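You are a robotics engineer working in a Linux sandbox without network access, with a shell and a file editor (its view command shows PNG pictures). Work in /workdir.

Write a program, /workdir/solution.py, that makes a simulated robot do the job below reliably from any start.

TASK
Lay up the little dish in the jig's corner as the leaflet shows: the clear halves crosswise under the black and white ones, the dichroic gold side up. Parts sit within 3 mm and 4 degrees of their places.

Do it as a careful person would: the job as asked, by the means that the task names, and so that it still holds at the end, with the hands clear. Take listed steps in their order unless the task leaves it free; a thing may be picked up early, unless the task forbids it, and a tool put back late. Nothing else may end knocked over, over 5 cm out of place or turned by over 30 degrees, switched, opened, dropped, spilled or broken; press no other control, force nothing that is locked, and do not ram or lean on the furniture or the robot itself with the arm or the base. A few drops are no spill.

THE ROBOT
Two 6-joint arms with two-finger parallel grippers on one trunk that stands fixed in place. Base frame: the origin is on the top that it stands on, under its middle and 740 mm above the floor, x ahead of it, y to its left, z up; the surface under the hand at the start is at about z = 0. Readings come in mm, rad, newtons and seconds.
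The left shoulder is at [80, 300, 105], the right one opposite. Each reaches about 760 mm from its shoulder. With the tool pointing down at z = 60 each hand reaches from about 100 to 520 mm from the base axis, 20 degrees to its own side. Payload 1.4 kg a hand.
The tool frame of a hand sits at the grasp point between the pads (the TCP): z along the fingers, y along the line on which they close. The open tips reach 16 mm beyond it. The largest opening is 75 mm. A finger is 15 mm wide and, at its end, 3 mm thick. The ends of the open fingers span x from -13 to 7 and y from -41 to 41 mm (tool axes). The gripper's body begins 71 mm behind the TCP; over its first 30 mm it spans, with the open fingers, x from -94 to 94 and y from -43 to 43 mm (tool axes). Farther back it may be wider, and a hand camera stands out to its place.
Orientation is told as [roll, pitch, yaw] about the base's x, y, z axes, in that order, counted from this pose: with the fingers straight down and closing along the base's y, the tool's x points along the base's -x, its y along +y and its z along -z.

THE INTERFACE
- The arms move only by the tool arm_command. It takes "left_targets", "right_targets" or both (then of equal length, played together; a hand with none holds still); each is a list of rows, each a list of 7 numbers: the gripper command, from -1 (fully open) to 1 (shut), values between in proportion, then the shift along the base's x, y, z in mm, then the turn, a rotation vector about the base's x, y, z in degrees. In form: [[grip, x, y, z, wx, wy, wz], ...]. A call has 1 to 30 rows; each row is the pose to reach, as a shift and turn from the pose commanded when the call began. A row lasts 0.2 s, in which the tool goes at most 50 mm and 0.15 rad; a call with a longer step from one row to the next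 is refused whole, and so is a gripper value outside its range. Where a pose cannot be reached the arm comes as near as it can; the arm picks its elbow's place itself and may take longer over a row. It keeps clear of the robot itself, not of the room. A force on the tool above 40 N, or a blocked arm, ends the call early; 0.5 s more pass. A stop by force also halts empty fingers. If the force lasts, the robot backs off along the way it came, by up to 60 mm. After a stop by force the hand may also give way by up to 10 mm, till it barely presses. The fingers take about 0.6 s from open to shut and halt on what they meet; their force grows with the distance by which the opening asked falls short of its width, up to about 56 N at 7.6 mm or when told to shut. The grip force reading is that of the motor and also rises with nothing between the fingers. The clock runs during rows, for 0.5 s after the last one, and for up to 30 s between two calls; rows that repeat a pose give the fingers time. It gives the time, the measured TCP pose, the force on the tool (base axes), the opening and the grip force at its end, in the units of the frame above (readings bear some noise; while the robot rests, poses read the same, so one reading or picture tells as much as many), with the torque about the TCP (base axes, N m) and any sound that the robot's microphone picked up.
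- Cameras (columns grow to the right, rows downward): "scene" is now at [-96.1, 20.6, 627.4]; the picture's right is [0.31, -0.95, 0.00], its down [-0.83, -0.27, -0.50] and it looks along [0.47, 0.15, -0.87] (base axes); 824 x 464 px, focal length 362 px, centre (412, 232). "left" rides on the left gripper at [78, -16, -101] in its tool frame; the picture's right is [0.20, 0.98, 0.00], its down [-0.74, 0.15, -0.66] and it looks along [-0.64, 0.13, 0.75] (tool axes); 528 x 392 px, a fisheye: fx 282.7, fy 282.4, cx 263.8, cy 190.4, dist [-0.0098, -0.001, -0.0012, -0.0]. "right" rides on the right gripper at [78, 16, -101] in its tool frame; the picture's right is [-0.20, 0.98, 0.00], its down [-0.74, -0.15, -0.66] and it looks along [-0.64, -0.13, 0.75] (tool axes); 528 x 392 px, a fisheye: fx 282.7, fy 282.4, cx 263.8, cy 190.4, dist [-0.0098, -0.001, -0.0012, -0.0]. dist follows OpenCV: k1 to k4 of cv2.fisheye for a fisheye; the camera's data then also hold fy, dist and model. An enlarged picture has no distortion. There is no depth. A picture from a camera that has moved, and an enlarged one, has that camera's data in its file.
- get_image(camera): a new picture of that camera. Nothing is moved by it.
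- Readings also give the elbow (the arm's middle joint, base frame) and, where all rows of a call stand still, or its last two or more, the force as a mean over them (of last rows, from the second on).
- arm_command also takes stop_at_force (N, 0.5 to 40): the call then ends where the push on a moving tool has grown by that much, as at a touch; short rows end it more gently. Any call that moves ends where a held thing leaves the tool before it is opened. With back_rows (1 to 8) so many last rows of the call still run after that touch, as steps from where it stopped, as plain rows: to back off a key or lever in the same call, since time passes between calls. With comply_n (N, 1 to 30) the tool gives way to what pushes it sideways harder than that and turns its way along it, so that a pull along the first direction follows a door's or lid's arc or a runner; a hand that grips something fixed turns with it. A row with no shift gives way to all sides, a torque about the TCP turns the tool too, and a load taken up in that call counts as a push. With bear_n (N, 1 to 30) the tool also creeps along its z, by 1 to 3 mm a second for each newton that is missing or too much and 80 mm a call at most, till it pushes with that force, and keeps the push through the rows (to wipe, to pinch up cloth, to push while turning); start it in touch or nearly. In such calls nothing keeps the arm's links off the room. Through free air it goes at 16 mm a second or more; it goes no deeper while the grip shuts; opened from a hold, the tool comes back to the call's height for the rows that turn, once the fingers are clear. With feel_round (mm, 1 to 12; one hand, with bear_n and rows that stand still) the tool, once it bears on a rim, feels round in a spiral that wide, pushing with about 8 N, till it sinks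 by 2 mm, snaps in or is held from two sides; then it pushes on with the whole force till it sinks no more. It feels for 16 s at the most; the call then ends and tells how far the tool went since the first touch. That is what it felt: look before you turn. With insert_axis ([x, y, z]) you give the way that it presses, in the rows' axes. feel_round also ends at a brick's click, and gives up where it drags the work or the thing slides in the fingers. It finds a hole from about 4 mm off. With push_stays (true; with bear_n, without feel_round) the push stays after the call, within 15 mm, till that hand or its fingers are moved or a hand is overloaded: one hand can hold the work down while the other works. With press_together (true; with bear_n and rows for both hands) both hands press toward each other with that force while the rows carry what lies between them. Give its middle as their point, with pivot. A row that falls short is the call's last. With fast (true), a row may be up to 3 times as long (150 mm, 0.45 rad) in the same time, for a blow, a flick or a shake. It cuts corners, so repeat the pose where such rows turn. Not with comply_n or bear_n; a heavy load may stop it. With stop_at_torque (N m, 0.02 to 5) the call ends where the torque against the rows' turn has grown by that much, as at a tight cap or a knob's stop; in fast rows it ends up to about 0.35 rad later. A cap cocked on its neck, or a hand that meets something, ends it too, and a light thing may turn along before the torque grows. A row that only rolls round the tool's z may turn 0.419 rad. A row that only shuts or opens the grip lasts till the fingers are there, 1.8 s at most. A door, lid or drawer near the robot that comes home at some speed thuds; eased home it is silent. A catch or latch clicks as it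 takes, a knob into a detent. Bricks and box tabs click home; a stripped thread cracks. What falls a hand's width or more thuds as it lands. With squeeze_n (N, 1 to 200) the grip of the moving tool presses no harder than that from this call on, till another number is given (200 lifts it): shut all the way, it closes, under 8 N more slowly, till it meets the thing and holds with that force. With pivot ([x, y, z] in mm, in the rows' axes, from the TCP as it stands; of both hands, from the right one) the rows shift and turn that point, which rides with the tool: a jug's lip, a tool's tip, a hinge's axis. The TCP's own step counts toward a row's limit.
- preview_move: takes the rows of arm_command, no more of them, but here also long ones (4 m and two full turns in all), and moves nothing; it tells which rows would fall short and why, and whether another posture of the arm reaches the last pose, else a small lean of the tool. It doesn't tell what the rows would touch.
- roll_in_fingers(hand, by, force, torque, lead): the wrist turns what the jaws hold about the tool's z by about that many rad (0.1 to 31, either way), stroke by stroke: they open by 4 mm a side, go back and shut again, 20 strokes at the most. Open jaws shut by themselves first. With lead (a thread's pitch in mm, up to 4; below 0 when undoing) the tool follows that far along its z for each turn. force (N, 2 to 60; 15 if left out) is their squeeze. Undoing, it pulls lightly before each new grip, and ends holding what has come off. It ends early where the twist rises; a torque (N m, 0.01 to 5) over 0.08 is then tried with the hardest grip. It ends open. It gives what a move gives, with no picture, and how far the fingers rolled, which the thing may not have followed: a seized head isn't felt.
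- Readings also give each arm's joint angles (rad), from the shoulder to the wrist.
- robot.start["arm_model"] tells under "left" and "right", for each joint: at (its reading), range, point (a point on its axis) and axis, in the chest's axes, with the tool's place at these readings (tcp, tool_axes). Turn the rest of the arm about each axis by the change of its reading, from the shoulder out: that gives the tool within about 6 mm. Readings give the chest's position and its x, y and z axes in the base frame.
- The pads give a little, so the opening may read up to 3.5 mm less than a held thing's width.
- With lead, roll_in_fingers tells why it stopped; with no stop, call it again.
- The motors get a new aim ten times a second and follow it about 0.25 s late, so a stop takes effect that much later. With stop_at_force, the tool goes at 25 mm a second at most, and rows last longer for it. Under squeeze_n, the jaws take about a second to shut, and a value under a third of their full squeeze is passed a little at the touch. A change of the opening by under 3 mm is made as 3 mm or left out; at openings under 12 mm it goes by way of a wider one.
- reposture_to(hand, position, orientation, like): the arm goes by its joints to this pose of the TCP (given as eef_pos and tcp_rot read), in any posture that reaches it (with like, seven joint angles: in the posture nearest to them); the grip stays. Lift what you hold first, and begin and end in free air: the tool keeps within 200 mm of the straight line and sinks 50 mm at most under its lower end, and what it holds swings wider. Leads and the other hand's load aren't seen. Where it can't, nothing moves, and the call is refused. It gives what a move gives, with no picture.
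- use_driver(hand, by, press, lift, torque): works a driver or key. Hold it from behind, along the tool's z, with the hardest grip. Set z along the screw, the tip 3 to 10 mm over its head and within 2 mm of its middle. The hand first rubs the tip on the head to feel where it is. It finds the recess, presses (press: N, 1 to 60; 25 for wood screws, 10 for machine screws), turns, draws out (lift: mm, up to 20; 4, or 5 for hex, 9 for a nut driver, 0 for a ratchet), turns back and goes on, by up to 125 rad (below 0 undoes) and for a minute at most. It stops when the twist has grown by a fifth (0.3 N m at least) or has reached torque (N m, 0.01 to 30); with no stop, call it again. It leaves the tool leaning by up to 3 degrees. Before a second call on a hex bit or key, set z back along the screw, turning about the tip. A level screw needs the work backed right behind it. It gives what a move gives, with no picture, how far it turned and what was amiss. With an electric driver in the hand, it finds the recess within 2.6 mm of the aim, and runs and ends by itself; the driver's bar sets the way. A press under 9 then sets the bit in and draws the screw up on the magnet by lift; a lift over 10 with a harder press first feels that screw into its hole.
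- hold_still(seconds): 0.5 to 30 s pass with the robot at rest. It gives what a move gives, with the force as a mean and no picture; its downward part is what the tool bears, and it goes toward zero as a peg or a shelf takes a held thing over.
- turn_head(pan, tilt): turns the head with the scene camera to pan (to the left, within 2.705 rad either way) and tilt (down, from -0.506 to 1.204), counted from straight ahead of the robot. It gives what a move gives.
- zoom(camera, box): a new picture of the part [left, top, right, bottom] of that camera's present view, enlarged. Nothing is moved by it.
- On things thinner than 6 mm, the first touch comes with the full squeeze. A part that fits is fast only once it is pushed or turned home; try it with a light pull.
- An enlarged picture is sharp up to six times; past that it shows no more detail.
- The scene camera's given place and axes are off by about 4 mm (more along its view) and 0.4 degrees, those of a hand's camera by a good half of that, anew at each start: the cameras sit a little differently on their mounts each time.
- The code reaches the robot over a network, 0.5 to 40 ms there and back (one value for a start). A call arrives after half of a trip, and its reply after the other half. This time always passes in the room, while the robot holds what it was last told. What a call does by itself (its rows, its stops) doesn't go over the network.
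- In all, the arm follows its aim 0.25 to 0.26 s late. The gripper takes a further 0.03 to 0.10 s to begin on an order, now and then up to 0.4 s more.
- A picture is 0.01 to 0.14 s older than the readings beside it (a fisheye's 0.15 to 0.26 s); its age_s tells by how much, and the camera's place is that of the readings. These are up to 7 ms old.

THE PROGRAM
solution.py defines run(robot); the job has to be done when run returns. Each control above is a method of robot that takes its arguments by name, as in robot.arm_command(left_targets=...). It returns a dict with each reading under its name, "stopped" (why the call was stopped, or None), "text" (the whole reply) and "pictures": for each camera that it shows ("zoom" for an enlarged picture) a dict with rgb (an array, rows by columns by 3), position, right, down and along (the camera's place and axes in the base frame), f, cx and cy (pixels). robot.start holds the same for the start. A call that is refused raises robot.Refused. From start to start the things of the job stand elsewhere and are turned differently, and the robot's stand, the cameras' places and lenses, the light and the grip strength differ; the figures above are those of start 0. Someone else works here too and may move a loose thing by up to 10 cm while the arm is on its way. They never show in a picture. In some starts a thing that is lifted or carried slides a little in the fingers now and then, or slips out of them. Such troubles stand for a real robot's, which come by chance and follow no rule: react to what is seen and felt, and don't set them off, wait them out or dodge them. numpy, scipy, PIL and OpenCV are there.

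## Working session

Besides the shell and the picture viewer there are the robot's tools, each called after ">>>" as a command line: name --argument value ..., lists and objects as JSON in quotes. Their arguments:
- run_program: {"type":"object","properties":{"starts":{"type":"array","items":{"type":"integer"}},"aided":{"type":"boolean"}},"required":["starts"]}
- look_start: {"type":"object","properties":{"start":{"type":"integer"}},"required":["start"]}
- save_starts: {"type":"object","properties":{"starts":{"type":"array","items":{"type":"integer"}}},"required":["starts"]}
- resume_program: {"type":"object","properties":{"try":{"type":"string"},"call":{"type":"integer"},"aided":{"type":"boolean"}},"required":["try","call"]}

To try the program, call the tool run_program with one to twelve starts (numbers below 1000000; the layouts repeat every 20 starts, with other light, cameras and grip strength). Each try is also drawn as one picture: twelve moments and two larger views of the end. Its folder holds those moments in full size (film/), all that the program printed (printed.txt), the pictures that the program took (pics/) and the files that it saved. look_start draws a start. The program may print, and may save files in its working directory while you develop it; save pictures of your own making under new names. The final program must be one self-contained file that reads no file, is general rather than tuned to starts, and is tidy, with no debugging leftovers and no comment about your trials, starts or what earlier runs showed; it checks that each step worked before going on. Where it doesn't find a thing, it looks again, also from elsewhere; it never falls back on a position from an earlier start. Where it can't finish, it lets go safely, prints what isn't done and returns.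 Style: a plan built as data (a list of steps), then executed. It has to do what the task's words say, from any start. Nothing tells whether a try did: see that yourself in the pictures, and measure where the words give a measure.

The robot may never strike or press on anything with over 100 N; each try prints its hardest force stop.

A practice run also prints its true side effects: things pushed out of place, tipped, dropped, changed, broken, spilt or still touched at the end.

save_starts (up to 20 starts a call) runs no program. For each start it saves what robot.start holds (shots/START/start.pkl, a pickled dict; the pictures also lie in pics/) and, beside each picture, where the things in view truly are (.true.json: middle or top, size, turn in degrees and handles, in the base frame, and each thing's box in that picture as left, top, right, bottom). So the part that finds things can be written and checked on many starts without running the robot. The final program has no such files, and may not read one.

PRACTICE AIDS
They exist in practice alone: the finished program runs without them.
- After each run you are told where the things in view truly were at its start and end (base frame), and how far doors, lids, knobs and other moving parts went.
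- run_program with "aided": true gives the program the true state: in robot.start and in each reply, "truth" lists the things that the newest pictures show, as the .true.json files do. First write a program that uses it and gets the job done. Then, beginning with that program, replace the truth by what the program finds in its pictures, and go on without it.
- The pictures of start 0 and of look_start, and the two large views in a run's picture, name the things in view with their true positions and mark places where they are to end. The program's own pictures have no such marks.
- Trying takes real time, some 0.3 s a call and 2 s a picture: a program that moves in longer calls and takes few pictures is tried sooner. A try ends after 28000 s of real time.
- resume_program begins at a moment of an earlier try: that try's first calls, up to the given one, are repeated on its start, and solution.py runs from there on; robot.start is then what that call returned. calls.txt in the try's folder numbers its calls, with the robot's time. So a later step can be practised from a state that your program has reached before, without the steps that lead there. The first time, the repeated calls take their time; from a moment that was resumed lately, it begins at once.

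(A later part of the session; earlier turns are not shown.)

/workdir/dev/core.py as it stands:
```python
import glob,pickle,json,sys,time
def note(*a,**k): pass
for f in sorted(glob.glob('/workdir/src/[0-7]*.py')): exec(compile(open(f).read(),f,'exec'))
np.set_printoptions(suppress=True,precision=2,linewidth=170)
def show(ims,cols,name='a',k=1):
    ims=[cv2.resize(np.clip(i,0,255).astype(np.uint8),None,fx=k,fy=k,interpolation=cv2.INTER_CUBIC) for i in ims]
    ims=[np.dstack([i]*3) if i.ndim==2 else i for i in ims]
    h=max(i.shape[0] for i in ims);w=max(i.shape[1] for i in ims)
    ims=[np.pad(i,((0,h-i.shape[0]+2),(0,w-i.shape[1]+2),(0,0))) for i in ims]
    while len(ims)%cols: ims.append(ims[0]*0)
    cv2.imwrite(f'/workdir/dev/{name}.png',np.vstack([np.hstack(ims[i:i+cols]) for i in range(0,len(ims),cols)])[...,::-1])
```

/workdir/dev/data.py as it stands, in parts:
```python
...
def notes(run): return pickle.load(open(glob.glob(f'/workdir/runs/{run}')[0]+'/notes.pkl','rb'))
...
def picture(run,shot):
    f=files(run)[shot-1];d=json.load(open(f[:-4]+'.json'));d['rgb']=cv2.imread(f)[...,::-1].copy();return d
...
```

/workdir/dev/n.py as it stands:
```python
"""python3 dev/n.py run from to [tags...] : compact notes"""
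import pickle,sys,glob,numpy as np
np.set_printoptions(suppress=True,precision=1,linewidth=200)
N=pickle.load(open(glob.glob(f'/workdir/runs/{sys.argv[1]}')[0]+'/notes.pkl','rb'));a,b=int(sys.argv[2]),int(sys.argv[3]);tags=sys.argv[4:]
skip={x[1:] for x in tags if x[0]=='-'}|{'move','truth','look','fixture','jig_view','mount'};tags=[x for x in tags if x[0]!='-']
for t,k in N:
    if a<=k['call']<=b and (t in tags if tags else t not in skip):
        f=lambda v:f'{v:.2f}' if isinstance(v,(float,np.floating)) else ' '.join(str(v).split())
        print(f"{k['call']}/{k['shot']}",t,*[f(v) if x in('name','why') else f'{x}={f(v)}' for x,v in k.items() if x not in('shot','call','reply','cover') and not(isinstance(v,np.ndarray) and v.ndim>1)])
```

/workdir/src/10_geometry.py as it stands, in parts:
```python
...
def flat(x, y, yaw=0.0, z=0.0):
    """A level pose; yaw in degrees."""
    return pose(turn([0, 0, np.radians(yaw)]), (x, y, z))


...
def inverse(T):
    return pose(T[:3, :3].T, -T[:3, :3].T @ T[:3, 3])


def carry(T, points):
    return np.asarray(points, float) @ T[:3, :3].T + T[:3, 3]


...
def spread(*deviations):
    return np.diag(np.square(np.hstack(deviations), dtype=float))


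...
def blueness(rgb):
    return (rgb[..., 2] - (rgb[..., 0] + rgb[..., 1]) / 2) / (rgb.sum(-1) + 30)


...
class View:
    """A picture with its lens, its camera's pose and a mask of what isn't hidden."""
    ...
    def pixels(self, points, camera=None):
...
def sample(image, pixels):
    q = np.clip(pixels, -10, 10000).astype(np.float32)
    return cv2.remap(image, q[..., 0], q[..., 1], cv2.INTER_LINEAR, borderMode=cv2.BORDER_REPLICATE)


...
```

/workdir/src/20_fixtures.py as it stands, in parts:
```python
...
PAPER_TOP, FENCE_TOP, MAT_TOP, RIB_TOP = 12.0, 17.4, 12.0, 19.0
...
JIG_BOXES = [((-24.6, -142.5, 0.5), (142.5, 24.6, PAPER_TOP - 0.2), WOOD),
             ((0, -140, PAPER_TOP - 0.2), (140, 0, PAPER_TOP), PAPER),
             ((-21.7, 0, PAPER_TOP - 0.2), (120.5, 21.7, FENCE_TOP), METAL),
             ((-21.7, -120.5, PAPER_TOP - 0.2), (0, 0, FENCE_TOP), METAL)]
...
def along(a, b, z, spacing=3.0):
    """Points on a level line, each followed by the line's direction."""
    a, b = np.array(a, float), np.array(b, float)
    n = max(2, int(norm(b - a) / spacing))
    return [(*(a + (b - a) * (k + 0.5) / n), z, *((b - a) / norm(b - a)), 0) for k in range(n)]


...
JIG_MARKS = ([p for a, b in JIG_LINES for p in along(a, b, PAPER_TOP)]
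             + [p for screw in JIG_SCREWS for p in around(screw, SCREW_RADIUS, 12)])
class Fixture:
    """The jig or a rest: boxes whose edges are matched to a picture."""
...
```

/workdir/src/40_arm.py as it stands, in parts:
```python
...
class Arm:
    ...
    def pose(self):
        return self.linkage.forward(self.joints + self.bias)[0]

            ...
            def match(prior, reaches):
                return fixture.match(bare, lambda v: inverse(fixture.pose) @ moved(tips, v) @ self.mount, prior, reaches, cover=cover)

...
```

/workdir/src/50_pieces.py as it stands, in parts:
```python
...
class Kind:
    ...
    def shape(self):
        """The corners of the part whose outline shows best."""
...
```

```bash
cd /workdir && python3 dev/n.py 023_start177 540 556 | cut -c1-220; grep -n "fixture" runs/023_start177/notes.txt | cut -c1-220 | head -20
```

```text
540/178 gripped oblong opening=20.50 off=[ 0.5 -1. 1.3] tips=-2.89
541/178 INJECT oblong row=13 of=18
543/178 TROUBLE the oblong slipped out of the fingers
544/178 released oblong at=[ 253.3 -131.8 51.9] tips=49.00
551/182 hidden side=left share=[0. 0. 0.]
551/182 hidden side=right share=[0. 0. 0.]
552/183 search oblong over=0 radius=85 pro=1.00 contra=0.00 at=[269.8 -81.2 12. ] yaw=18.29 tilt=0.00
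552/183 hidden side=left share=[0. 0. 0.]
552/183 hidden side=right share=[0. 0. 0.]
553/184 TROUBLE the jig isn't where it was
3:6 fixture name=jig at=[341.2 141.2] yaw=-90.13 x=[ 1.  -0.7 -0.1] count=233 share=0.46
4:7 fixture name=rest at=[ 251.9 -143. ] yaw=81.32 x=[-1.  -0.1  1.3] count=347 share=0.68
5:8 fixture name=rest at=[383.7 433.8] yaw=106.32 x=[-0.7 -1.5 -1.7] count=157 share=0.37
110:174 fixture name=jig at=[341.2 141.2] yaw=-90.17 x=[ 0.9 -0.7 -0.2] count=234 share=0.47
111:175 fixture name=rest at=[ 251.8 -143. ] yaw=81.24 x=[-1.   0.1  1.2] count=305 share=0.60
112:176 fixture name=rest at=[383.7 433.8] yaw=106.33 x=[-0.7 -1.5 -1.7] count=157 share=0.37
188:316 fixture name=jig at=[341.1 141.3] yaw=-90.17 x=[ 2.9 -0.7 -0.2] count=217 share=0.45
189:317 fixture name=rest at=[ 252.5 -143.1] yaw=81.17 x=[-1.  -0.7  1.2] count=312 share=0.61
190:318 fixture name=rest at=[383.7 433.8] yaw=106.32 x=[-0.7 -1.5 -1.7] count=155 share=0.37
242:429 fixture name=jig at=[341.1 141.2] yaw=-90.14 x=[ 1.  -0.8 -0.1] count=212 share=0.45
243:430 fixture name=rest at=[ 252.  -144.6] yaw=81.13 x=[-0.5 -0.1  1.1] count=312 share=0.61
244:431 fixture name=rest at=[383.7 433.8] yaw=106.33 x=[-0.7 -1.5 -1.7] count=154 share=0.36
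281:491 fixture name=jig at=[341.1 141.3] yaw=-90.21 x=[ 2.9 -0.7 -0.2] count=228 share=0.48
282:492 fixture name=rest at=[ 252.1 -144.6] yaw=81.16 x=[-0.5 -0.2  1.2] count=314 share=0.62
283:493 fixture name=rest at=[383.7 433.8] yaw=106.32 x=[-0.7 -1.5 -1.7] count=154 share=0.36
320:549 fixture name=jig at=[341.1 141.3] yaw=179.73 x=[ 1.2  0.9 -0.3] count=132 share=0.35
321:550 fixture name=rest at=[ 252.  -144.6] yaw=81.13 x=[-0.5 -0.1  1.1] count=303 share=0.59
322:551 fixture name=rest at=[383.7 433.8] yaw=106.33 x=[-0.7 -1.5 -1.7] count=159 share=0.38
325:555 fixture name=jig at=[341.1 142.3] yaw=179.86 x=[ 1.1 -0.1 -0.1] count=152 share=0.40
326:556 fixture name=rest at=[ 252.  -144.6] yaw=81.14 x=[-0.5 -0.1  1.1] count=297 share=0.58
```

```bash
cd /workdir && python3 dev/n.py 023_start166 0 330 state grasp gripped released pushed TROUBLE INJECT search shove | cut -c1-200 | head -70
```

```text
11/8 search black half over=0 radius=85 pro=0.07 contra=0.05 at=[146.9 366.7 5.7] yaw=88.84 tilt=15.85
11/8 search white half over=0 radius=85 pro=0.49 contra=0.51 at=[266.5 287.1 19. ] yaw=-86.24 tilt=0.02
11/8 search broad bar over=0 radius=85 pro=0.00 contra=1.00 at=[239.7 430.6 19. ] yaw=0.00 tilt=0.00
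11/8 search slim bar over=0 radius=85 pro=0.00 contra=1.00 at=[233.8 419.7 19. ] yaw=26.16 tilt=0.00
11/8 search oblong over=0 radius=85 pro=0.00 contra=0.12 at=[234.4 434.5 14.5] yaw=14.18 tilt=39.42
11/8 search square over=0 radius=85 pro=0.00 contra=0.00 at=[235.3 429.9 18. ] yaw=21.00 tilt=37.99
11/8 search pebble over=0 radius=85 pro=0.00 contra=1.00 at=[258.1 451.1 0. ] yaw=0.00 tilt=0.00
11/8 search pebble over=0 radius=85 pro=0.00 contra=1.00 at=[258.1 451.1 0. ] yaw=0.00 tilt=0.00
11/8 search clear half over=0 radius=85 pro=0.77 contra=0.00 at=[234.8 299.8 19. ] yaw=3.87 tilt=0.04
11/8 search clear half over=0 radius=85 pro=0.36 contra=0.00 at=[228.4 389.5 19. ] yaw=4.60 tilt=0.03
13/9 search white half over=0 radius=85 pro=0.26 contra=0.56 at=[ 387. -399.3 0. ] yaw=19.36 tilt=0.00
13/9 search broad bar over=0 radius=85 pro=1.00 contra=0.00 at=[ 338.7 -224. 19. ] yaw=-69.69 tilt=0.02
13/9 search slim bar over=0 radius=85 pro=1.00 contra=0.00 at=[ 281.7 -243.8 19. ] yaw=-70.95 tilt=0.01
13/9 search oblong over=0 radius=85 pro=1.00 contra=0.00 at=[ 362.2 -290.1 19. ] yaw=-70.38 tilt=0.01
13/9 search square over=0 radius=85 pro=1.00 contra=0.00 at=[ 305.1 -310.3 19. ] yaw=18.51 tilt=0.00
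13/9 search pebble over=0 radius=85 pro=1.00 contra=0.00 at=[ 381.1 -343.9 19. ] yaw=-0.00 tilt=0.00
13/9 search pebble over=0 radius=85 pro=1.00 contra=0.00 at=[ 324.4 -363.9 19. ] yaw=-0.00 tilt=0.00
14/10 search black half over=0 radius=85 pro=1.00 contra=0.00 at=[240.8 210. 19. ] yaw=3.92 tilt=0.03
14/10 search white half over=0 radius=85 pro=0.49 contra=0.51 at=[241.4 259.6 22. ] yaw=3.84 tilt=0.00
14/10 search clear half over=0 radius=85 pro=0.23 contra=0.17 at=[238.2 246.5 21.1] yaw=3.70 tilt=4.08
15/11 search white half over=0 radius=85 pro=0.99 contra=0.01 at=[ 282.8 -156.8 19. ] yaw=19.33 tilt=0.07
15/11 search clear half over=0 radius=85 pro=0.03 contra=0.04 at=[ 271.1 -150.2 22. ] yaw=24.16 tilt=0.00
18/12 search clear half over=0 radius=85 pro=0.77 contra=0.00 at=[227.4 388.8 19. ] yaw=5.13 tilt=0.03
20/13 state errors=[]
20/13 grasp clear half side=left shift=0 angle=0 gap=8.00 lean=-8 risk=0 foot=-1.60 at=[234.8 299.8 19. ] to=[277.1 13.6 12. ]
35/18 gripped clear half opening=49.50 off=[-1.2 -0.1 -0.3] tips=-1.56
49/23 released clear half at=[ 55.6 -34.3 16.5] tips=15.62
53/24 state errors=[('cle', 5.2, 8.9, -0.1)]
66/27 pushed clear half side=left way=8.89 tips=14.70 want=45.18 got=45.50 yielded=0.25
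83/31 pushed clear half side=left way=5.18 tips=14.73 want=36.97 got=37.00 yielded=0
88/32 search clear half over=0 radius=110 pro=1.00 contra=0.00 at=[262.5 62. 12. ] yaw=1.38 tilt=0.00
88/32 state errors=[]
104/37 pushed clear half side=left way=57.46 tips=15.35 want=75 got=74.80 yielded=0
116/40 pushed clear half side=left way=20.48 tips=12.98 want=68.17 got=67.80 yielded=1.92
121/41 search clear half over=0 radius=110 pro=0.82 contra=0.01 at=[280.8 66.8 12. ] yaw=6.46 tilt=0.01
121/41 state errors=[]
132/44 pushed clear half side=left way=62.20 tips=13.73 want=75 got=75.00 yielded=1.84
143/47 pushed clear half side=left way=2.21 tips=12.47 want=32.58 got=33.00 yielded=2.73
148/48 search clear half over=0 radius=110 pro=0.83 contra=0.00 at=[280.7 67. 12. ] yaw=6.14 tilt=0.01
148/48 state errors=[]
160/51 pushed clear half side=left way=62.45 tips=13.36 want=75 got=74.50 yielded=0.05
173/54 pushed clear half side=left way=2.24 tips=12.85 want=32.50 got=32.50 yielded=1.99
178/55 search clear half over=0 radius=110 pro=0.80 contra=0.01 at=[280.9 67. 12. ] yaw=6.20 tilt=0.01
178/55 state errors=[]
191/58 pushed clear half side=left way=62.42 tips=13.70 want=75 got=75.00 yielded=0.46
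203/61 pushed clear half side=left way=2.12 tips=12.68 want=32.16 got=32.00 yielded=2.38
208/62 search clear half over=0 radius=110 pro=0.82 contra=0.00 at=[280.9 63.8 12. ] yaw=5.94 tilt=0.01
208/62 state errors=[]
220/65 pushed clear half side=left way=59.20 tips=14.06 want=75 got=75.00 yielded=0.20
234/69 pushed clear half side=left way=2.09 tips=12.64 want=30.79 got=31.00 yielded=2.77
239/70 search clear half over=0 radius=110 pro=0.83 contra=0.00 at=[280.8 62.6 12. ] yaw=6.07 tilt=0.01
239/70 state errors=[]
251/73 pushed clear half side=left way=58.07 tips=12.81 want=75 got=75.00 yielded=0
262/76 pushed clear half side=left way=2.19 tips=12.43 want=31.60 got=31.20 yielded=4.31
267/77 search clear half over=0 radius=110 pro=0.84 contra=0.00 at=[280.6 62.2 12. ] yaw=6.34 tilt=0.02
267/77 state errors=[]
281/82 pushed clear half side=left way=57.67 tips=15.82 want=75 got=75.00 yielded=1.52
298/86 pushed clear half side=left way=2.37 tips=14.65 want=34.19 got=34.50 yielded=2.90
303/87 search clear half over=0 radius=110 pro=0.84 contra=0.00 at=[280.6 62.3 12. ] yaw=6.57 tilt=0.02
303/87 state errors=[]
315/90 pushed clear half side=left way=57.69 tips=12.76 want=75 got=75.00 yielded=0
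327/93 pushed clear half side=left way=2.35 tips=12.31 want=30.38 got=30.20 yielded=4.67
```

```bash
cd /workdir && cat src/20_fixtures.py && cat src/40_arm.py
```

```text
# ---------------------------------------------------------------- the jig and the rests

# Red less blue of each stuff, roughly: it tells which way an edge between two of them rises.
TABLE, WOOD, PAPER, METAL, MAT = -70, 75, 45, 0, 1
PAPER_TOP, FENCE_TOP, MAT_TOP, RIB_TOP = 12.0, 17.4, 12.0, 19.0
REST_BOXES = [((-135, -62, 0.5), (135, 62, MAT_TOP - 0.2), WOOD), ((-130, -57, MAT_TOP - 0.2), (130, 57, MAT_TOP), MAT)]
# The jig's origin is the fence's inner corner; x runs along one fence, -y along the other.
JIG_BOXES = [((-24.6, -142.5, 0.5), (142.5, 24.6, PAPER_TOP - 0.2), WOOD),
             ((0, -140, PAPER_TOP - 0.2), (140, 0, PAPER_TOP), PAPER),
             ((-21.7, 0, PAPER_TOP - 0.2), (120.5, 21.7, FENCE_TOP), METAL),
             ((-21.7, -120.5, PAPER_TOP - 0.2), (0, 0, FENCE_TOP), METAL)]
JIG_LINES = [((100.8, 0), (100.8, -100.8)), ((0, -100.8), (100.8, -100.8))]
JIG_SCREWS = [(-10.6, 10.6, 17.9), (105.5, 10.6, 17.9), (-10.6, -105.5, 17.9), (132.5, 12.7, 12.3), (-12.7, -132.5, 12.3)]
SCREW_RADIUS = 2.9


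def along(a, b, z, spacing=3.0):
    """Points on a level line, each followed by the line's direction."""
    a, b = np.array(a, float), np.array(b, float)
    n = max(2, int(norm(b - a) / spacing))
    return [(*(a + (b - a) * (k + 0.5) / n), z, *((b - a) / norm(b - a)), 0) for k in range(n)]


def around(centre, radius, n):
    """Points on a level circle, each followed by the circle's direction."""
    angles = np.arange(n) * 2 * np.pi / n
    return [(*(centre + radius * np.array([c, s, 0])), -s, c, 0) for c, s in zip(np.cos(angles), np.sin(angles))]


def round_rectangle(low, high, z, spacing=3.0):
    ring = [low[:2], (high[0], low[1]), high[:2], (low[0], high[1]), low[:2]]
    return [p for a, b in zip(ring, ring[1:]) for p in along(a, b, z, spacing)]


JIG_MARKS = ([p for a, b in JIG_LINES for p in along(a, b, PAPER_TOP)]
             + [p for screw in JIG_SCREWS for p in around(screw, SCREW_RADIUS, 12)])


class Fixture:
    """The jig or a rest: boxes whose edges are matched to a picture."""

    def __init__(self, name, boxes, where, marks=()):
        self.name, self.pose = name, where
        self.low, self.high, self.stuff = (np.array(v, float) for v in zip(*boxes))
        self.edges = np.array([p for low, high in zip(self.low, self.high)
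                               for z in (high[2], low[2])[:1 if high[2] - low[2] < 1 else 2]
                               for p in round_rectangle(low, high, z)])
        self.marks = np.reshape(marks, (-1, 6))
        # Blocks that bear the pieces (pose and size). Till the pieces show where the ribs are, one stands for all.
        self.ribs = [(flat(0, 0, z=MAT_TOP), (260, 114, RIB_TOP - MAT_TOP))] if name == "rest" else []

    @property
    def centre(self):
        return carry(self.pose, (self.low[0] + self.high[0]) / 2)

    def distance(self, point):
        """How far a point is outside the outline, seen from above; negative inside."""
        p = carry(inverse(self.pose), point)[..., :2]
        return np.maximum(self.low[0, :2] - p, p - self.high[0, :2]).max(-1)

    def blocks(self):
        """All its boxes, each as the pose of the underside's middle and a size."""
        boxes = [(flat(*(low + high)[:2] / 2, z=low[2]), high - low) for low, high in zip(self.low, self.high)]
        return [(self.pose @ where, size) for where, size in boxes + self.ribs]

    def _cast(self, origin, rays):
        """What stuff each ray meets, how far away, and whether on an upright face."""
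        rays = np.where(np.abs(rays) < 1e-9, 1e-9, rays)
        a, b = (self.low - origin) / rays[:, None], (self.high - origin) / rays[:, None]
        enter, leave = np.minimum(a, b).max(-1), np.maximum(a, b).min(-1)
        depths = np.where((enter <= leave) & (enter > 0), enter, np.inf)
        box, depth = depths.argmin(1), depths.min(1)
        met = np.isfinite(depth)
        return np.where(met, self.stuff[box], TABLE), depth, met & (origin[2] + depth * rays[:, 2] < self.high[box, 2] - 0.25)

    def _edges(self, view, camera, outline_only):
        """The edge points that a camera at this pose (in the fixture's frame) should see, their pixels, normals and
        steps in colour, and which of them stand alone; the others are on the outline against the table."""
        px, normals = edge_normals(view, self.edges, camera)
        keep = view.shows(px, 4)
        points, px, normals = self.edges[keep, :3], px[keep], normals[keep]
        eye = camera[:3, 3]
        (far_a, a, b, far_b), _, upright = zip(*(self._cast(eye, view.rays(px + k * normals, camera)) for k in (-2.5, -0.2, 0.2, 2.5)))
        reach, step = norm(points - eye), b - a
        keep = (self._cast(eye, (points - eye) / reach[:, None])[1] > reach - 0.3) & (np.abs(step) > 25)
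        alone = (np.maximum(np.abs(far_a - a), np.abs(far_b - b)) <= 0.3 * np.abs(step)) & (not outline_only)
        alone &= (upright[0] == upright[1]) & (upright[2] == upright[3])
        keep &= alone | (a == TABLE) | (b == TABLE)
        return points[keep], px[keep], normals[keep] * np.sign(step[keep])[:, None], np.abs(step[keep]), alone[keep]

    def match(self, view, camera_at, prior, reaches, slack=0.8, cover=()):
        """Fits the unknowns of camera_at(unknowns), the camera's pose in the fixture's frame; cover holds bodies to ignore.

        Returns the unknowns, their covariance and how many of the expected edge points agree (count, share)."""
        warmth = blur(view.rgb[..., 0] - view.rgb[..., 2], 0.7)
        lightness = blur(view.rgb.mean(2), 0.5)
        off_table = -300 * ramp(blueness(blur(view.rgb, 1)), 0.04, 0.12).astype(np.float32)
        x = np.zeros(len(prior))
        for reach in reaches:
            coarse = reach > 5
            if len(cover) and not coarse:
                view, cover = view.without(view.covered(cover, 5, self.pose @ camera_at(x))), ()
            points, px, normals, step, alone = self._edges(view, camera_at(x), coarse)
            if len(points) < 12:
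                return x, prior, 0, 0.0
            found, ok = find_edges(off_table, px, normals, reach, 50)
            if alone.any():
                found[alone], ok[alone] = find_edges(warmth, px[alone], normals[alone], reach, 0.1 * step[alone])
            points, found, normals, expected = points[ok], found[ok], normals[ok], len(px)
            if len(self.marks) and not coarse:
                px, across = edge_normals(view, self.marks, camera_at(x))
                dark, ok = find_edges(lightness, px, across, reach, 3, lines=True)
                ok &= view.shows(px)
                points, found, normals = (np.vstack([a, b[ok]]) for a, b in
                                          ((points, self.marks[:, :3]), (found, dark), (normals, across)))
                expected += ok.sum()
            x, misses, covariance = robust_fit(
                lambda v: ((view.pixels(points, camera_at(v)) - found) * normals).sum(1), prior, reach / 8, x)
        count = int((np.abs(misses) < slack).sum())
        return x, covariance, count, count / expected


# ---------------------------------------------------------------- an arm, steered by its own camera

FRICTION = np.radians([0.05, 0.14, 0.08, 0.06, 0.07, 0.06])  # how far each joint's aim is made to lead it
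FINGER = [(0, (-5.3, 5.6), 2.8), (-18, (-21.2, 6.4), 5.4), (-71, (-71, 8), 24)]  # sections: z, x span, thickness
FINGER_EDGE = [(5.6, 0), (0, 0)] + [(-5.3 + 0.88 * z, z) for z in range(0, -25, -4)]  # x and z along its end and back
PAD_OVERHANG = 1.6  # the fingers touch this much before their seen ends do
PALM = box_corners((-95, 11), (-65, 65), (-82, -126))
LOST = spread([15] * 3, [4] * 3)  # the doubt about a pose that only the readings tell
LINK_END = box_corners(*[(-40, 40)] * 3)
TRAVEL_HEIGHT = 48.0
TOUCH, LIGHT_TOUCH = 5.5, 2.5  # the strain that tells of a touch, and the strain at which the hand rests lightly
PARK_BEARINGS = (20, -30, 55)  # outward from straight ahead; the first is the usual one


class Trouble(Exception):
    """A step didn't work."""


def finger(opening, side, sections):
    return np.vstack([box_corners(xs, (side * opening / 2, side * (opening / 2 + thickness)), (z - PAD_OVERHANG,))
                      for z, xs, thickness in sections])


def hand_parts(opening):
    return [PALM] + [finger(opening, side, part) for side in (-1, 1) for part in (FINGER[:2], FINGER[1:])]


def pointing_down(x, y, z, yaw):
    """Fingertips at a place; at yaw 0 they close along y and the camera is on the robot's side."""
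    return flat(x, y, yaw, z) @ pose(TOOL_DOWN)


class Arm:
    """Poses are those of the fingertips in the base frame: the readings, corrected by the last picture."""

    def __init__(self, robot, side):
        self.robot, self.side, self.linkage = robot, side, Linkage(robot.start, side)
        self.reply, self.joints, self.grip = robot.start, self.linkage.home, -1.0
        self.lead, self.bias, self.doubt = np.zeros(6), np.zeros(6), LOST
        self.mount = inverse(self.linkage.tip) @ View(robot.start["pictures"][side]).pose
        self.mount_match, self.landmark, self.parked, self.load = 0.6, None, None, None
        self.strain = 0.0  # how much of the downward way asked for the hand hasn't gone

    @property
    def pose(self):
        return self.linkage.forward(self.joints + self.bias)[0]

    @property
    def opening(self):
        return self.reply[self.side + "_opening"]

    def _command(self, rows, first_grip=None, **options):
        rows = [[float(v) for v in (self.grip if k or first_grip is None else first_grip, *row)] for k, row in enumerate(rows)]
        try:
            self.reply = self.robot.arm_command(**{self.side + "_targets": rows}, **options)
        except self.robot.Refused as refusal:
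            raise Trouble(f"a move was refused: {refusal}")
        joints = self.linkage.solve(tip_reading(self.reply, self.side), np.array(self.reply[self.side + "_joint angles"])[JOINTS])
        note("move", side=self.side, last=np.array(rows[-1]), n=len(rows), stopped=self.reply["stopped"], reply=self.reply)  #DEV
        self.joints = self.joints if joints is None else joints

    def follow(self, path, first_grip=None):
        """Plays poses as rows, each joint's aim leading by its friction."""
        def aim(q, lead):
            return self.linkage.forward(q - self.bias + lead)[0] @ inverse(TIP)

        start, q, lead, rows = self.pose, self.joints + self.bias, self.lead, []
        origin = aim(q, lead)
        for goal in path:
            following = self.linkage.solve(goal, q)
            if following is None:
                raise Trouble("out of reach")
            lead = np.where(np.abs(following - q) > 7e-4, FRICTION * np.sign(following - q), lead)
            q = following
            rows.append(gap(aim(q, lead), origin))
        self._command(rows + rows[-1:], first_grip)
        self.lead, way = lead, gap(self.pose, start)
        way = norm(way[:3]) + 2 * norm(way[3:])
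        self.doubt = self.doubt + spread([0.8 + 0.025 * way] * 3, [0.15 + 0.005 * way] * 3)
        self.strain += self.pose[2, 3] - path[-1][2, 3]
        if self.load and not self.holds(self.load.width):
            raise Trouble(f"the {self.load.piece.kind.name} slipped out of the fingers")
        if self.reply["stopped"]:
            raise Trouble(f"a move was stopped: {self.reply['stopped']}")

    def holds(self, width):
        return abs(self.opening - (width - 0.8)) < 2.5

    def _line(self, goal, stride):
        """Poses on a straight line to goal that keeps off the arm's base, the wrist turning as its joints can."""
        start, q = self.pose, self.joints + self.bias
        end = self.linkage.solve(goal)
        if end is None:
            raise Trouble("out of reach")
        n = int(np.ceil(max(norm(goal[:3, 3] - start[:3, 3]) / stride, np.abs(end - q).sum() / 0.16,
                            norm(gap(goal, start)[3:]) / 6, 0.5)))
        path = []
        for t in np.arange(1, n + 1) / n:
            T = self.linkage.forward(q + t * (end - q))[0]
            out = start[:3, 3] + t * (goal[:3, 3] - start[:3, 3]) - self.linkage.base
            out[:2] *= max(1, min(190, norm((T[:3, 3] - self.linkage.base)[:2])) / norm(out[:2]))
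            path.append(pose(T[:3, :3], self.linkage.base + out))
        return path

    def go(self, goal, within=1.0, tries=3, stride=20.0):
        """Moves straight to goal, then corrects by the readings."""
        self.parked = None
        for k in range(tries):
            miss = gap(goal, self.pose)
            if k and norm(miss[:3]) < within and norm(miss[3:]) < 0.7 * within:
                break
            path = self._line(goal, stride)
            while len(path) > 28:
                self.follow(path[:24])
                path = self._line(goal, stride)
            self.follow(path)

    def rise(self, height):
        if self.pose[2, 3] < height - 4:
            self.go(raised(self.pose, height - self.pose[2, 3]), tries=1, stride=12)

    def touch_down(self):
        """Lowers the fingertips till they rest lightly on what is under them."""
        for _ in range(5):
            if self.strain < TOUCH:
                self.go(raised(self.pose, -3), tries=1)
        self.go(raised(self.pose, self.strain - LIGHT_TOUCH), tries=1)

    def travel(self, goal):
        """Goes to goal, or to a safe height over it, by way of that height."""
        height = max(TRAVEL_HEIGHT, min(self.pose[2, 3], goal[2, 3]))
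        self.rise(height)
        self.go(raised(goal, max(0, height - goal[2, 3])), 3, 2)
        self.strain = 0.0

    def parking(self, bearing):
        return flat(*self.linkage.base[:2], bearing * np.sign(self.linkage.base[1])) @ pointing_down(205, 0, 125, 0)

    def park(self, bearing=PARK_BEARINGS[0]):
        """Draws back, clear of the work."""
        if self.parked != bearing:
            self.rise(80)
            self.go(self.parking(bearing), tries=1, stride=30)
            self.parked = bearing
            if self.mount_match <= 0.6:
                self.picture()

    def bodies(self, tips):
        """Convex bodies that hold the arm, with its fingertips at a pose."""
        joints = self.linkage.forward(self.linkage.solve(tips))[2]
        links = [np.vstack([a + LINK_END, b + LINK_END]) for a, b in zip(joints, joints[1:])]
        camera = np.vstack([carry(self.mount, 0.6 * LINK_END), PALM])
        return links + [carry(tips, part) for part in (camera, *hand_parts(self.opening))]

    def set_grip(self, opening, **options):
        self.grip = float(np.clip(1 - opening / 37.5, -1, 1))
        self._command(np.zeros((3, 6)), **options)

    def open_on_the_way(self, path):
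        """Follows poses and lets go once the hand is moving."""
        shut, self.grip, self.load = self.grip, -0.2, None
        self.follow(path, shut)

    def picture(self):
        """The hand camera's view, with the hand masked."""
        view = View(self.robot.get_image(camera=self.side)["pictures"][self.side])
        if self.mount_match < 0.8 and self.opening > 70:
            self._find_mount(view)
        tips = self.pose
        view.pose = tips @ self.mount
        return view.without(view.covered([carry(tips, part) for part in hand_parts(self.opening)], 4))

    def _find_mount(self, view):
        """Measures where the camera really sits, from the outline of the open fingers."""
        image, shift = blur(view.rgb[..., 2], 0.6), np.zeros(3)
        for reach in (16, 10, 5, 3, 2):
            sides = [outline(view, finger(self.opening, side, FINGER[:2]) + shift, self.mount, 1.2) for side in (-1, 1)]
            points, normals = (np.vstack(v) for v in zip(*sides))
            points, keep = points - shift, points[:, 2] - shift[2] > FINGER[1][0]
            found, ok = find_edges(image, view.pixels(points + shift, self.mount), normals, reach, 10)
            ok &= keep
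            shift, misses, _ = robust_fit(lambda v: ((view.pixels(points + v, self.mount) - found) * normals).sum(1)[ok],
                                          spread(4, 4, 4), reach / 8, shift)
        share = (np.abs(misses) < 0.6).sum() / keep.sum()
        note("mount", side=self.side, shift=shift, share=share)  #DEV
        if share > self.mount_match:
            self.mount, self.mount_match = pose(position=-shift) @ self.mount, share

    def look(self, fixtures, cover):
        """Takes a picture and corrects the arm's pose by the first fixture that matches; cover holds bodies to ignore."""
        view, tips = self.picture(), self.pose
        bare = view.without(view.covered([carry(tips @ self.load.held, slab(self.load.piece.kind.size, 4))], 5)) if self.load else view
        for fixture in fixtures:
            def match(prior, reaches):
                return fixture.match(bare, lambda v: inverse(fixture.pose) @ moved(tips, v) @ self.mount, prior, reaches, cover=cover)

            near = fixture is self.landmark and np.trace(self.doubt[:3, :3]) < 40
            step, doubt, count, share = match(self.doubt, (14, 8, 4, 3, 3)) if near else (None, None, 0, 0)
            if share < 0.7:
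                wide = match(self.doubt + LOST * (near or fixture is not self.landmark), (40, 30, 20, 12, 6, 4, 3, 3))
                step, doubt, count, share = wide if wide[2] >= 1.08 * count else (step, doubt, count, share)
            q = self.linkage.solve(moved(tips, step), self.joints + self.bias)
            note("look", side=self.side, name=fixture.name, step=step, sd=np.sqrt(np.diag(doubt)), count=count, share=share, tips=moved(tips, step), mount=self.mount, fixture=fixture.pose, opening=self.opening, cover=cover + ([carry(moved(tips, step) @ self.load.held, slab(self.load.piece.kind.size, 4))] if self.load else []))  #DEV
            if count > 50 and share > 0.3 and q is not None:
                self.bias, self.doubt, self.landmark = q - self.joints, doubt, fixture
                view.pose = self.pose @ self.mount
                return view
        if fixtures[0].distance(tips[:3, 3]) < 0:  # over the bare table the readings and the touch will do
            raise Trouble(f"the {self.side} hand can't make out where it is")
        note("blind", side=self.side, tips=tips[:3, 3])  #DEV
        self.landmark, self.doubt = None, LOST
        return view
```

```bash
cd /workdir && grep -n "fixture\|jig_view" runs/023_start166/notes.txt | cut -c1-220 | head -12; ls runs/023_start166/pics | head -8; cat dev/v2.py; cat dev/data.py
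```

```text
3:6 fixture name=jig at=[274.5  38.1] yaw=-179.91 x=[-0.6 -0.2  0.1] count=178 share=0.39
4:7 fixture name=rest at=[234.5 298.8] yaw=94.33 x=[-1.2  1.5  2.3] count=203 share=0.40
5:8 fixture name=rest at=[ 316.5 -249.1] yaw=109.45 x=[-1.2 -0.2  1.4] count=241 share=0.47
6:9 jig_view step=[-5.3  0.3  4.5 -0.  -0.2 -0.1] count=264
30:20 jig_view step=[-0.1  0.1  0.  -0.  -0.   0. ] count=261
48:53 jig_view step=[-0.2  0.   0.  -0.  -0.  -0. ] count=242
58:88 jig_view step=[-0.2  0.1 -0.1 -0.  -0.  -0. ] count=258
70:121 jig_view step=[-0.3  0.3 -0.2 -0.  -0.  -0. ] count=248
80:148 jig_view step=[-0.3  0.  -0.1 -0.  -0.   0. ] count=251
90:178 jig_view step=[-0.2  0.1 -0.1 -0.  -0.   0. ] count=248
100:208 jig_view step=[-0.2  0.  -0.1 -0.  -0.   0. ] count=249
111:239 jig_view step=[-0.2  0.2 -0.2 -0.  -0.  -0. ] count=248
000_left.json
000_left.png
000_right.json
000_right.png
000_scene.json
000_scene.png
002_left.json
002_left.png
"""shows shots: python3 dev/v2.py run shot... (or run:shot)"""
exec(open('/workdir/dev/data.py').read())
ims=[];run=None
for a in sys.argv[1:]:
    if not a.isdigit(): run=a;continue
    im=picture(run,int(a))['rgb'];k=440/im.shape[1];ims.append(label(cv2.resize(im,None,fx=k,fy=k,interpolation=cv2.INTER_AREA).astype(float),a))
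show(ims,3 if len(ims)>4 else 2)
exec(open('/workdir/dev/core.py').read())
import os,functools
@functools.lru_cache(None)
def notes(run): return pickle.load(open(glob.glob(f'/workdir/runs/{run}')[0]+'/notes.pkl','rb'))
@functools.lru_cache(None)
def files(run): return sorted([f for f in glob.glob(f'/workdir/runs/{run}/pics/*.png') if not os.path.basename(f).startswith('000')],key=lambda f:int(os.path.basename(f).split('_')[0]))
def picture(run,shot):
    f=files(run)[shot-1];d=json.load(open(f[:-4]+'.json'));d['rgb']=cv2.imread(f)[...,::-1].copy();return d
def looks(run): return {k['shot']:k for t,k in notes(run) if t=='look'}
def truth(run,shot): return ([k['things'] for t,k in notes(run) if t=='truth' and k['shot']==shot]+[[]])[0]
def handview(run,shot):
    k=looks(run)[shot];v=View(picture(run,shot));v.pose=k['tips']@k['mount'];v.k=k
    parts=[PALM]+[finger(k['opening'],side,sec) for side in(-1,1) for sec in(FINGER[:2],FINGER[1:])]
    return v.without(v.covered([carry(k['tips'],p) for p in parts],4))
def label(im,t):
    im=np.clip(im*(170/np.percentile(im,85)),0,255).astype(np.uint8).copy();cv2.putText(im,str(t),(5,20),0,.6,(255,255,0),2);return im
def tpose(x): 
    T=flat(*x['centre'][:2],x['yaw']+(90 if x['size'][1]>x['size'][0] else 0),x['foot_top_z'][0]);return T
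def true_frame(run,F,kind):
    """maps the true base frame to mine, by way of a fixture"""
    if kind=='jig':
        J=F;x0=min((390,340),key=lambda v:abs(v-J[0,3]));y0=round(J[1,3]/50)*50
        return J@inverse(flat(x0,y0,-90))
    rs=[x for t,k in notes(run) if t=='truth' for x in k['things'] if 'rest' in x['name'] and norm(np.array(x['centre'][:2])-F[:2,3])<30]
    return pose(position=(*(F[:2,3]-rs[0]['centre'][:2]),0)) if rs else np.eye(4)
def reg(run,shot,J,kind='jig'):
    fx=Fixture(kind,JIG_BOXES,J,JIG_MARKS) if kind=='jig' else Fixture(kind,REST_BOXES,J)
    v=View(picture(run,shot));x,c,n,sh=fx.match(v,lambda y:inverse(J)@moved(v.pose,y),spread([4]*3,[.4]*3),(8,4,3,3),1.6);v.pose=moved(v.pose,x);return v
KINDS={'clear':CLEAR,'black':BLACK,'white':WHITE,'broad':BROAD,'slim':SLIM,'oblong':OBLONG,'square':SQUARE,'pebble':PEBBLE}
def kind_of(name): return next((v for k,v in KINDS.items() if k in name and 'rest' not in name),None)
def fixtures(run):
    F=[]
    for t,k in notes(run):
        if t=='fixture' and k['count']>80 and k['share']>.2:
            if k['name']=='jig': F.append(Fixture('jig',JIG_BOXES,flat(*k['at'],k['yaw'])@flat(-58.95,58.95),JIG_MARKS))
            else: F.append(Fixture('rest',REST_BOXES,flat(*k['at'],k['yaw'])))
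    out=[]
    for f in F:
        if all(norm(f.centre-g.centre)>100 for g in out): out.append(f)
    return out[:3]
def err(T,U,kind):
    return np.r_[T[:3,3]-U[:3,3],0 if kind.is_round else wrap(yaw_of(T)-yaw_of(U),kind.period),tilt_of(T)]
@functools.lru_cache(None)
def world(run):
    F=fixtures(run);things=[x for t,k in notes(run) if t=='truth' for x in k['things']]
    for f in F[1:]:
        G=true_frame(run,f.pose,'rest');seen={}
        for x in things:
            kd=kind_of(x['name'])
            if kd and x['foot_top_z'][0]==19 and x['tilt']==0 and f.distance(np.array(x['centre']))<0:
                same=seen.setdefault(kd,[])
                if len(same)<(2 if kd in(CLEAR,PEBBLE) else 1) and all(norm(T[:2,3]-(G@tpose(x))[:2,3])>40 for T in same): same.append(G@tpose(x))
        f.ribs=[(inverse(f.pose)@w,s) for kd,Ts in seen.items() for T in Ts for w,s in kd.ribs_under(T)]
    return F
def blank_of(run):
    k=[k for t,k in notes(run) if t=='first' and k['name']=='jig']
    return reg(run,k[0]['shot'] if k else 4,world(run)[0].pose)
def truth_pose(x,G):
    kd=kind_of(x['name']);T=G@tpose(x);T[2,3]=sum(x['foot_top_z'])/2-kd.size[2]/2;return T
def anyview(run,shot):
    if shot in looks(run): return handview(run,shot)
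    v=View(picture(run,shot));jv=[k for t,k in notes(run) if t=='jig_view' and k['shot']==shot]
    if jv: v.pose=jv[0]['pose']
    return v
def enhanced(v,T,half=(85,60),g=.5):
    im,seen=v.top_view(np.log(v.rgb[...,0]+6),T,half,g);return (np.clip(128+(blur(im,.7)-blur(im,10))*900,0,255)*(.5+.5*seen))[::-1]
```

```bash
cd /workdir && python3 dev/v2.py 023_start166 2 3 6 7; grep -h "fixture name=jig" runs/0[12]*_start*/notes.txt | awk '{print $0}' | sed 's/.*yaw=\([-0-9.]*\) .*count=\([0-9]*\).*/\1/' | awk '{printf "%d\n", ($1<0?$1-0.5:$1+0.5)}' | sort -n | uniq -c
```

```text
      5 -180
      1 -91
    347 -90
      2 -89
     73 180
```

View /workdir/dev/a.png

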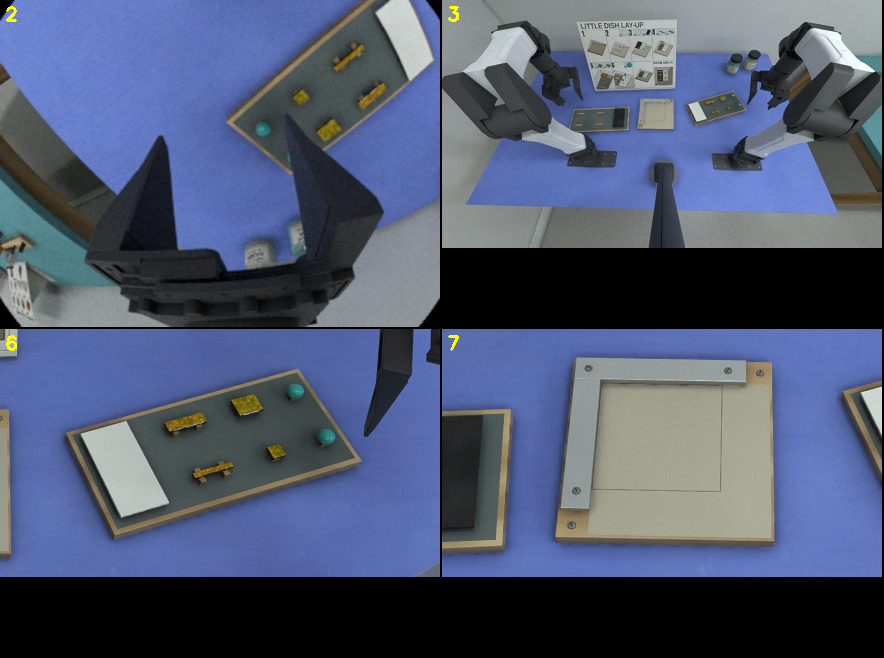

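```bash
cd /workdir && cat dev/ed.py && cat dev/core.py | head -20 && cat > dev/t53.py <<'E'
exec(open('/workdir/dev/data.py').read())
import sys
rows=[]
for run in sorted(os.path.basename(r) for r in glob.glob('/workdir/runs/0[12]*_start*')):
    if int(run[:3])<13 or not os.path.exists(f'/workdir/runs/{run}/notes.pkl'): continue
    ks=[k for t,k in notes(run) if t=='fixture' and k['name']=='jig' and k['count']>80]
    for k in ks[:1]+ks[1:][-1:] if len(ks)<20 else [ks[0],ks[4],ks[5],ks[6]]:
        try: close=View(picture(run,k['shot']))
        except Exception as e: continue
        out=[]
        for yaw in (-90,0,90,180):
            g=Fixture('jig',JIG_BOXES,flat(*k['at'],yaw)@flat(-58.95,58.95)@flat(1.5,-1.5,1),JIG_MARKS)
            x,_,count,share=g.match(close,lambda v:inverse(g.pose@flat(*v))@close.pose,spread(8,8,4),(16,8,5,4,3),slack=1.6)
            out.append((count,share))
        c=np.array(out);rows.append(c)
        m=c[0,0]/c[1:,0].max()
        if m<1.25: print(run,k['shot'],c[:,0],c[:,1].round(2).tolist())
rows=np.array(rows);print(len(rows),np.percentile(rows[:,0,0]/rows[:,1:,0].max(1),[0,5,50]),np.percentile(rows[:,0,1]/rows[:,1:,1].max(1),[0,5,50]))
E
time python3 dev/t53.py 2>&1 | tail -30
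```

```text
def sub(f,a,b,n=1):
    s=open(f).read();assert s.count(a)>=1,(f,a);open(f,'w').write(s.replace(a,b,n))
def between(f,a,b,new):
    s=open(f).read();i=s.index(a);j=s.index(b,i) if b else len(s);open(f,'w').write(s[:i]+new+s[j:])
G,F,S,K,A,P,B,W,J=['/workdir/src/'+n+'.py' for n in '10_geometry 20_fixtures 25_survey 30_kinematics 40_arm 50_pieces 55_bench 60_work 70_job'.split()]
import glob,pickle,json,sys,time
def note(*a,**k): pass
for f in sorted(glob.glob('/workdir/src/[0-7]*.py')): exec(compile(open(f).read(),f,'exec'))
np.set_printoptions(suppress=True,precision=2,linewidth=170)
def show(ims,cols,name='a',k=1):
    ims=[cv2.resize(np.clip(i,0,255).astype(np.uint8),None,fx=k,fy=k,interpolation=cv2.INTER_CUBIC) for i in ims]
    ims=[np.dstack([i]*3) if i.ndim==2 else i for i in ims]
    h=max(i.shape[0] for i in ims);w=max(i.shape[1] for i in ims)
    ims=[np.pad(i,((0,h-i.shape[0]+2),(0,w-i.shape[1]+2),(0,0))) for i in ims]
    while len(ims)%cols: ims.append(ims[0]*0)
    cv2.imwrite(f'/workdir/dev/{name}.png',np.vstack([np.hstack(ims[i:i+cols]) for i in range(0,len(ims),cols)])[...,::-1])
017_start47 194 [150. 164. 143. 154.] [0.32, 0.35, 0.29, 0.32]
018_start101 2 [314. 261. 267. 233.] [0.66, 0.53, 0.57, 0.57]
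018_start103 2 [142. 203. 125. 161.] [0.3, 0.39, 0.26, 0.35]
018_start103 92 [137. 220. 133. 165.] [0.29, 0.42, 0.28, 0.36]
018_start104 2 [262. 197. 187. 212.] [0.51, 0.38, 0.36, 0.43]
018_start111 2 [247. 198. 148. 185.] [0.47, 0.38, 0.32, 0.42]
018_start116 2 [271. 248. 198. 169.] [0.53, 0.5, 0.39, 0.35]
019_start103 4 [129. 213. 132. 147.] [0.27, 0.4, 0.28, 0.32]
019_start122 251 [168. 142. 145. 180.] [0.37, 0.3, 0.3, 0.41]
019_start125 4 [184. 207. 185. 160.] [0.41, 0.42, 0.4, 0.39]
019_start127 4 [306. 257. 200. 162.] [0.59, 0.52, 0.4, 0.33]
019_start132 4 [215. 219. 202. 151.] [0.46, 0.44, 0.43, 0.37]
019_start34 72 [216. 154. 170. 195.] [0.43, 0.32, 0.36, 0.41]
019_start37 109 [318. 277. 217. 204.] [0.72, 0.61, 0.46, 0.48]
021_start2 4 [382. 323. 286. 281.] [0.73, 0.65, 0.61, 0.62]
022_start140 4 [240. 196. 126. 143.] [0.48, 0.38, 0.27, 0.35]
022_start140 145 [225. 217. 159. 150.] [0.47, 0.41, 0.34, 0.39]
023_start161 170 [328. 242. 275. 286.] [0.72, 0.51, 0.56, 0.65]
023_start163 4 [206. 211. 179. 180.] [0.39, 0.4, 0.38, 0.4]
023_start163 232 [202. 206. 194. 175.] [0.38, 0.39, 0.42, 0.39]
023_start165 113 [238. 185. 195. 203.] [0.51, 0.39, 0.41, 0.46]
023_start166 4 [244. 198. 186. 183.] [0.48, 0.4, 0.39, 0.4]
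023_start166 284 [245. 211. 205. 190.] [0.48, 0.42, 0.43, 0.42]
023_start167 4 [262. 147. 152. 231.] [0.53, 0.31, 0.3, 0.45]
023_start167 271 [162. 123. 146. 161.] [0.32, 0.26, 0.29, 0.31]
023_start177 4 [233. 200. 146. 144.] [0.46, 0.39, 0.31, 0.36]
023_start177 162 [211. 199. 147. 131.] [0.46, 0.38, 0.32, 0.35]
023_start177 180 [223. 210. 144. 150.] [0.47, 0.4, 0.31, 0.4]
023_start177 186 [218. 211. 180. 149.] [0.47, 0.41, 0.39, 0.4]
98 [0.61 0.91 1.27] [0.67 0.91 1.19]
real	0m46.890s
user	0m43.453s
sys	0m1.357s
```

```bash
cd /workdir && grep -n "def blueness" -A4 src/10_geometry.py; grep -n "def sample" -A5 src/10_geometry.py; cat > dev/t53.py <<'E'
exec(open('/workdir/dev/data.py').read())
import sys
rows=[]
spots=np.array([p[:3] for off in (6,11,16) for p in along((-off,-110),(-off,off),FENCE_TOP)+along((-off,off),(110,off),FENCE_TOP)])
for run in sorted(os.path.basename(r) for r in glob.glob('/workdir/runs/0*_start*')):
    if not os.path.exists(f'/workdir/runs/{run}/notes.pkl'): continue
    try: ks=[k for t,k in notes(run) if t=='fixture' and k['name']=='jig' and k['count']>80]
    except Exception: continue
    for k in ks[:12]:
        try: close=View(picture(run,k['shot']))
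        except Exception as e: continue
        if close.fisheye is not None or close.rgb.shape[1]!=824: continue
        b=blueness(close.rgb)
        c=np.array([sample(b,close.pixels(carry(flat(*k['at'],yaw)@flat(-58.95,58.95)@flat(3,-3,2),spots))[None]).mean() for yaw in (-90,0,90,180)])
        rows.append(c)
        m=c[0]-c[1:].max()
        if m<0.015: print(run,k['shot'],(100*c).round(1))
rows=np.array(rows);print(len(rows),100*np.percentile(rows[:,0]-rows[:,1:].max(1),[0,5,50]))
E
time python3 dev/t53.py 2>&1 | tail -30
```

```text
86:def blueness(rgb):
87-    return (rgb[..., 2] - (rgb[..., 0] + rgb[..., 1]) / 2) / (rgb.sum(-1) + 30)
88-
89-
90-def ramp(value, low, high):
173:def sample(image, pixels):
174-    q = np.clip(pixels, -10, 10000).astype(np.float32)
175-    return cv2.remap(image, q[..., 0], q[..., 1], cv2.INTER_LINEAR, borderMode=cv2.BORDER_REPLICATE)
176-
177-
178-def profiles(image, pixels, normals, offsets, span=1.5):
354 [2.19 2.43 2.6 ]
real	0m30.432s
user	0m26.604s
sys	0m1.011s
```

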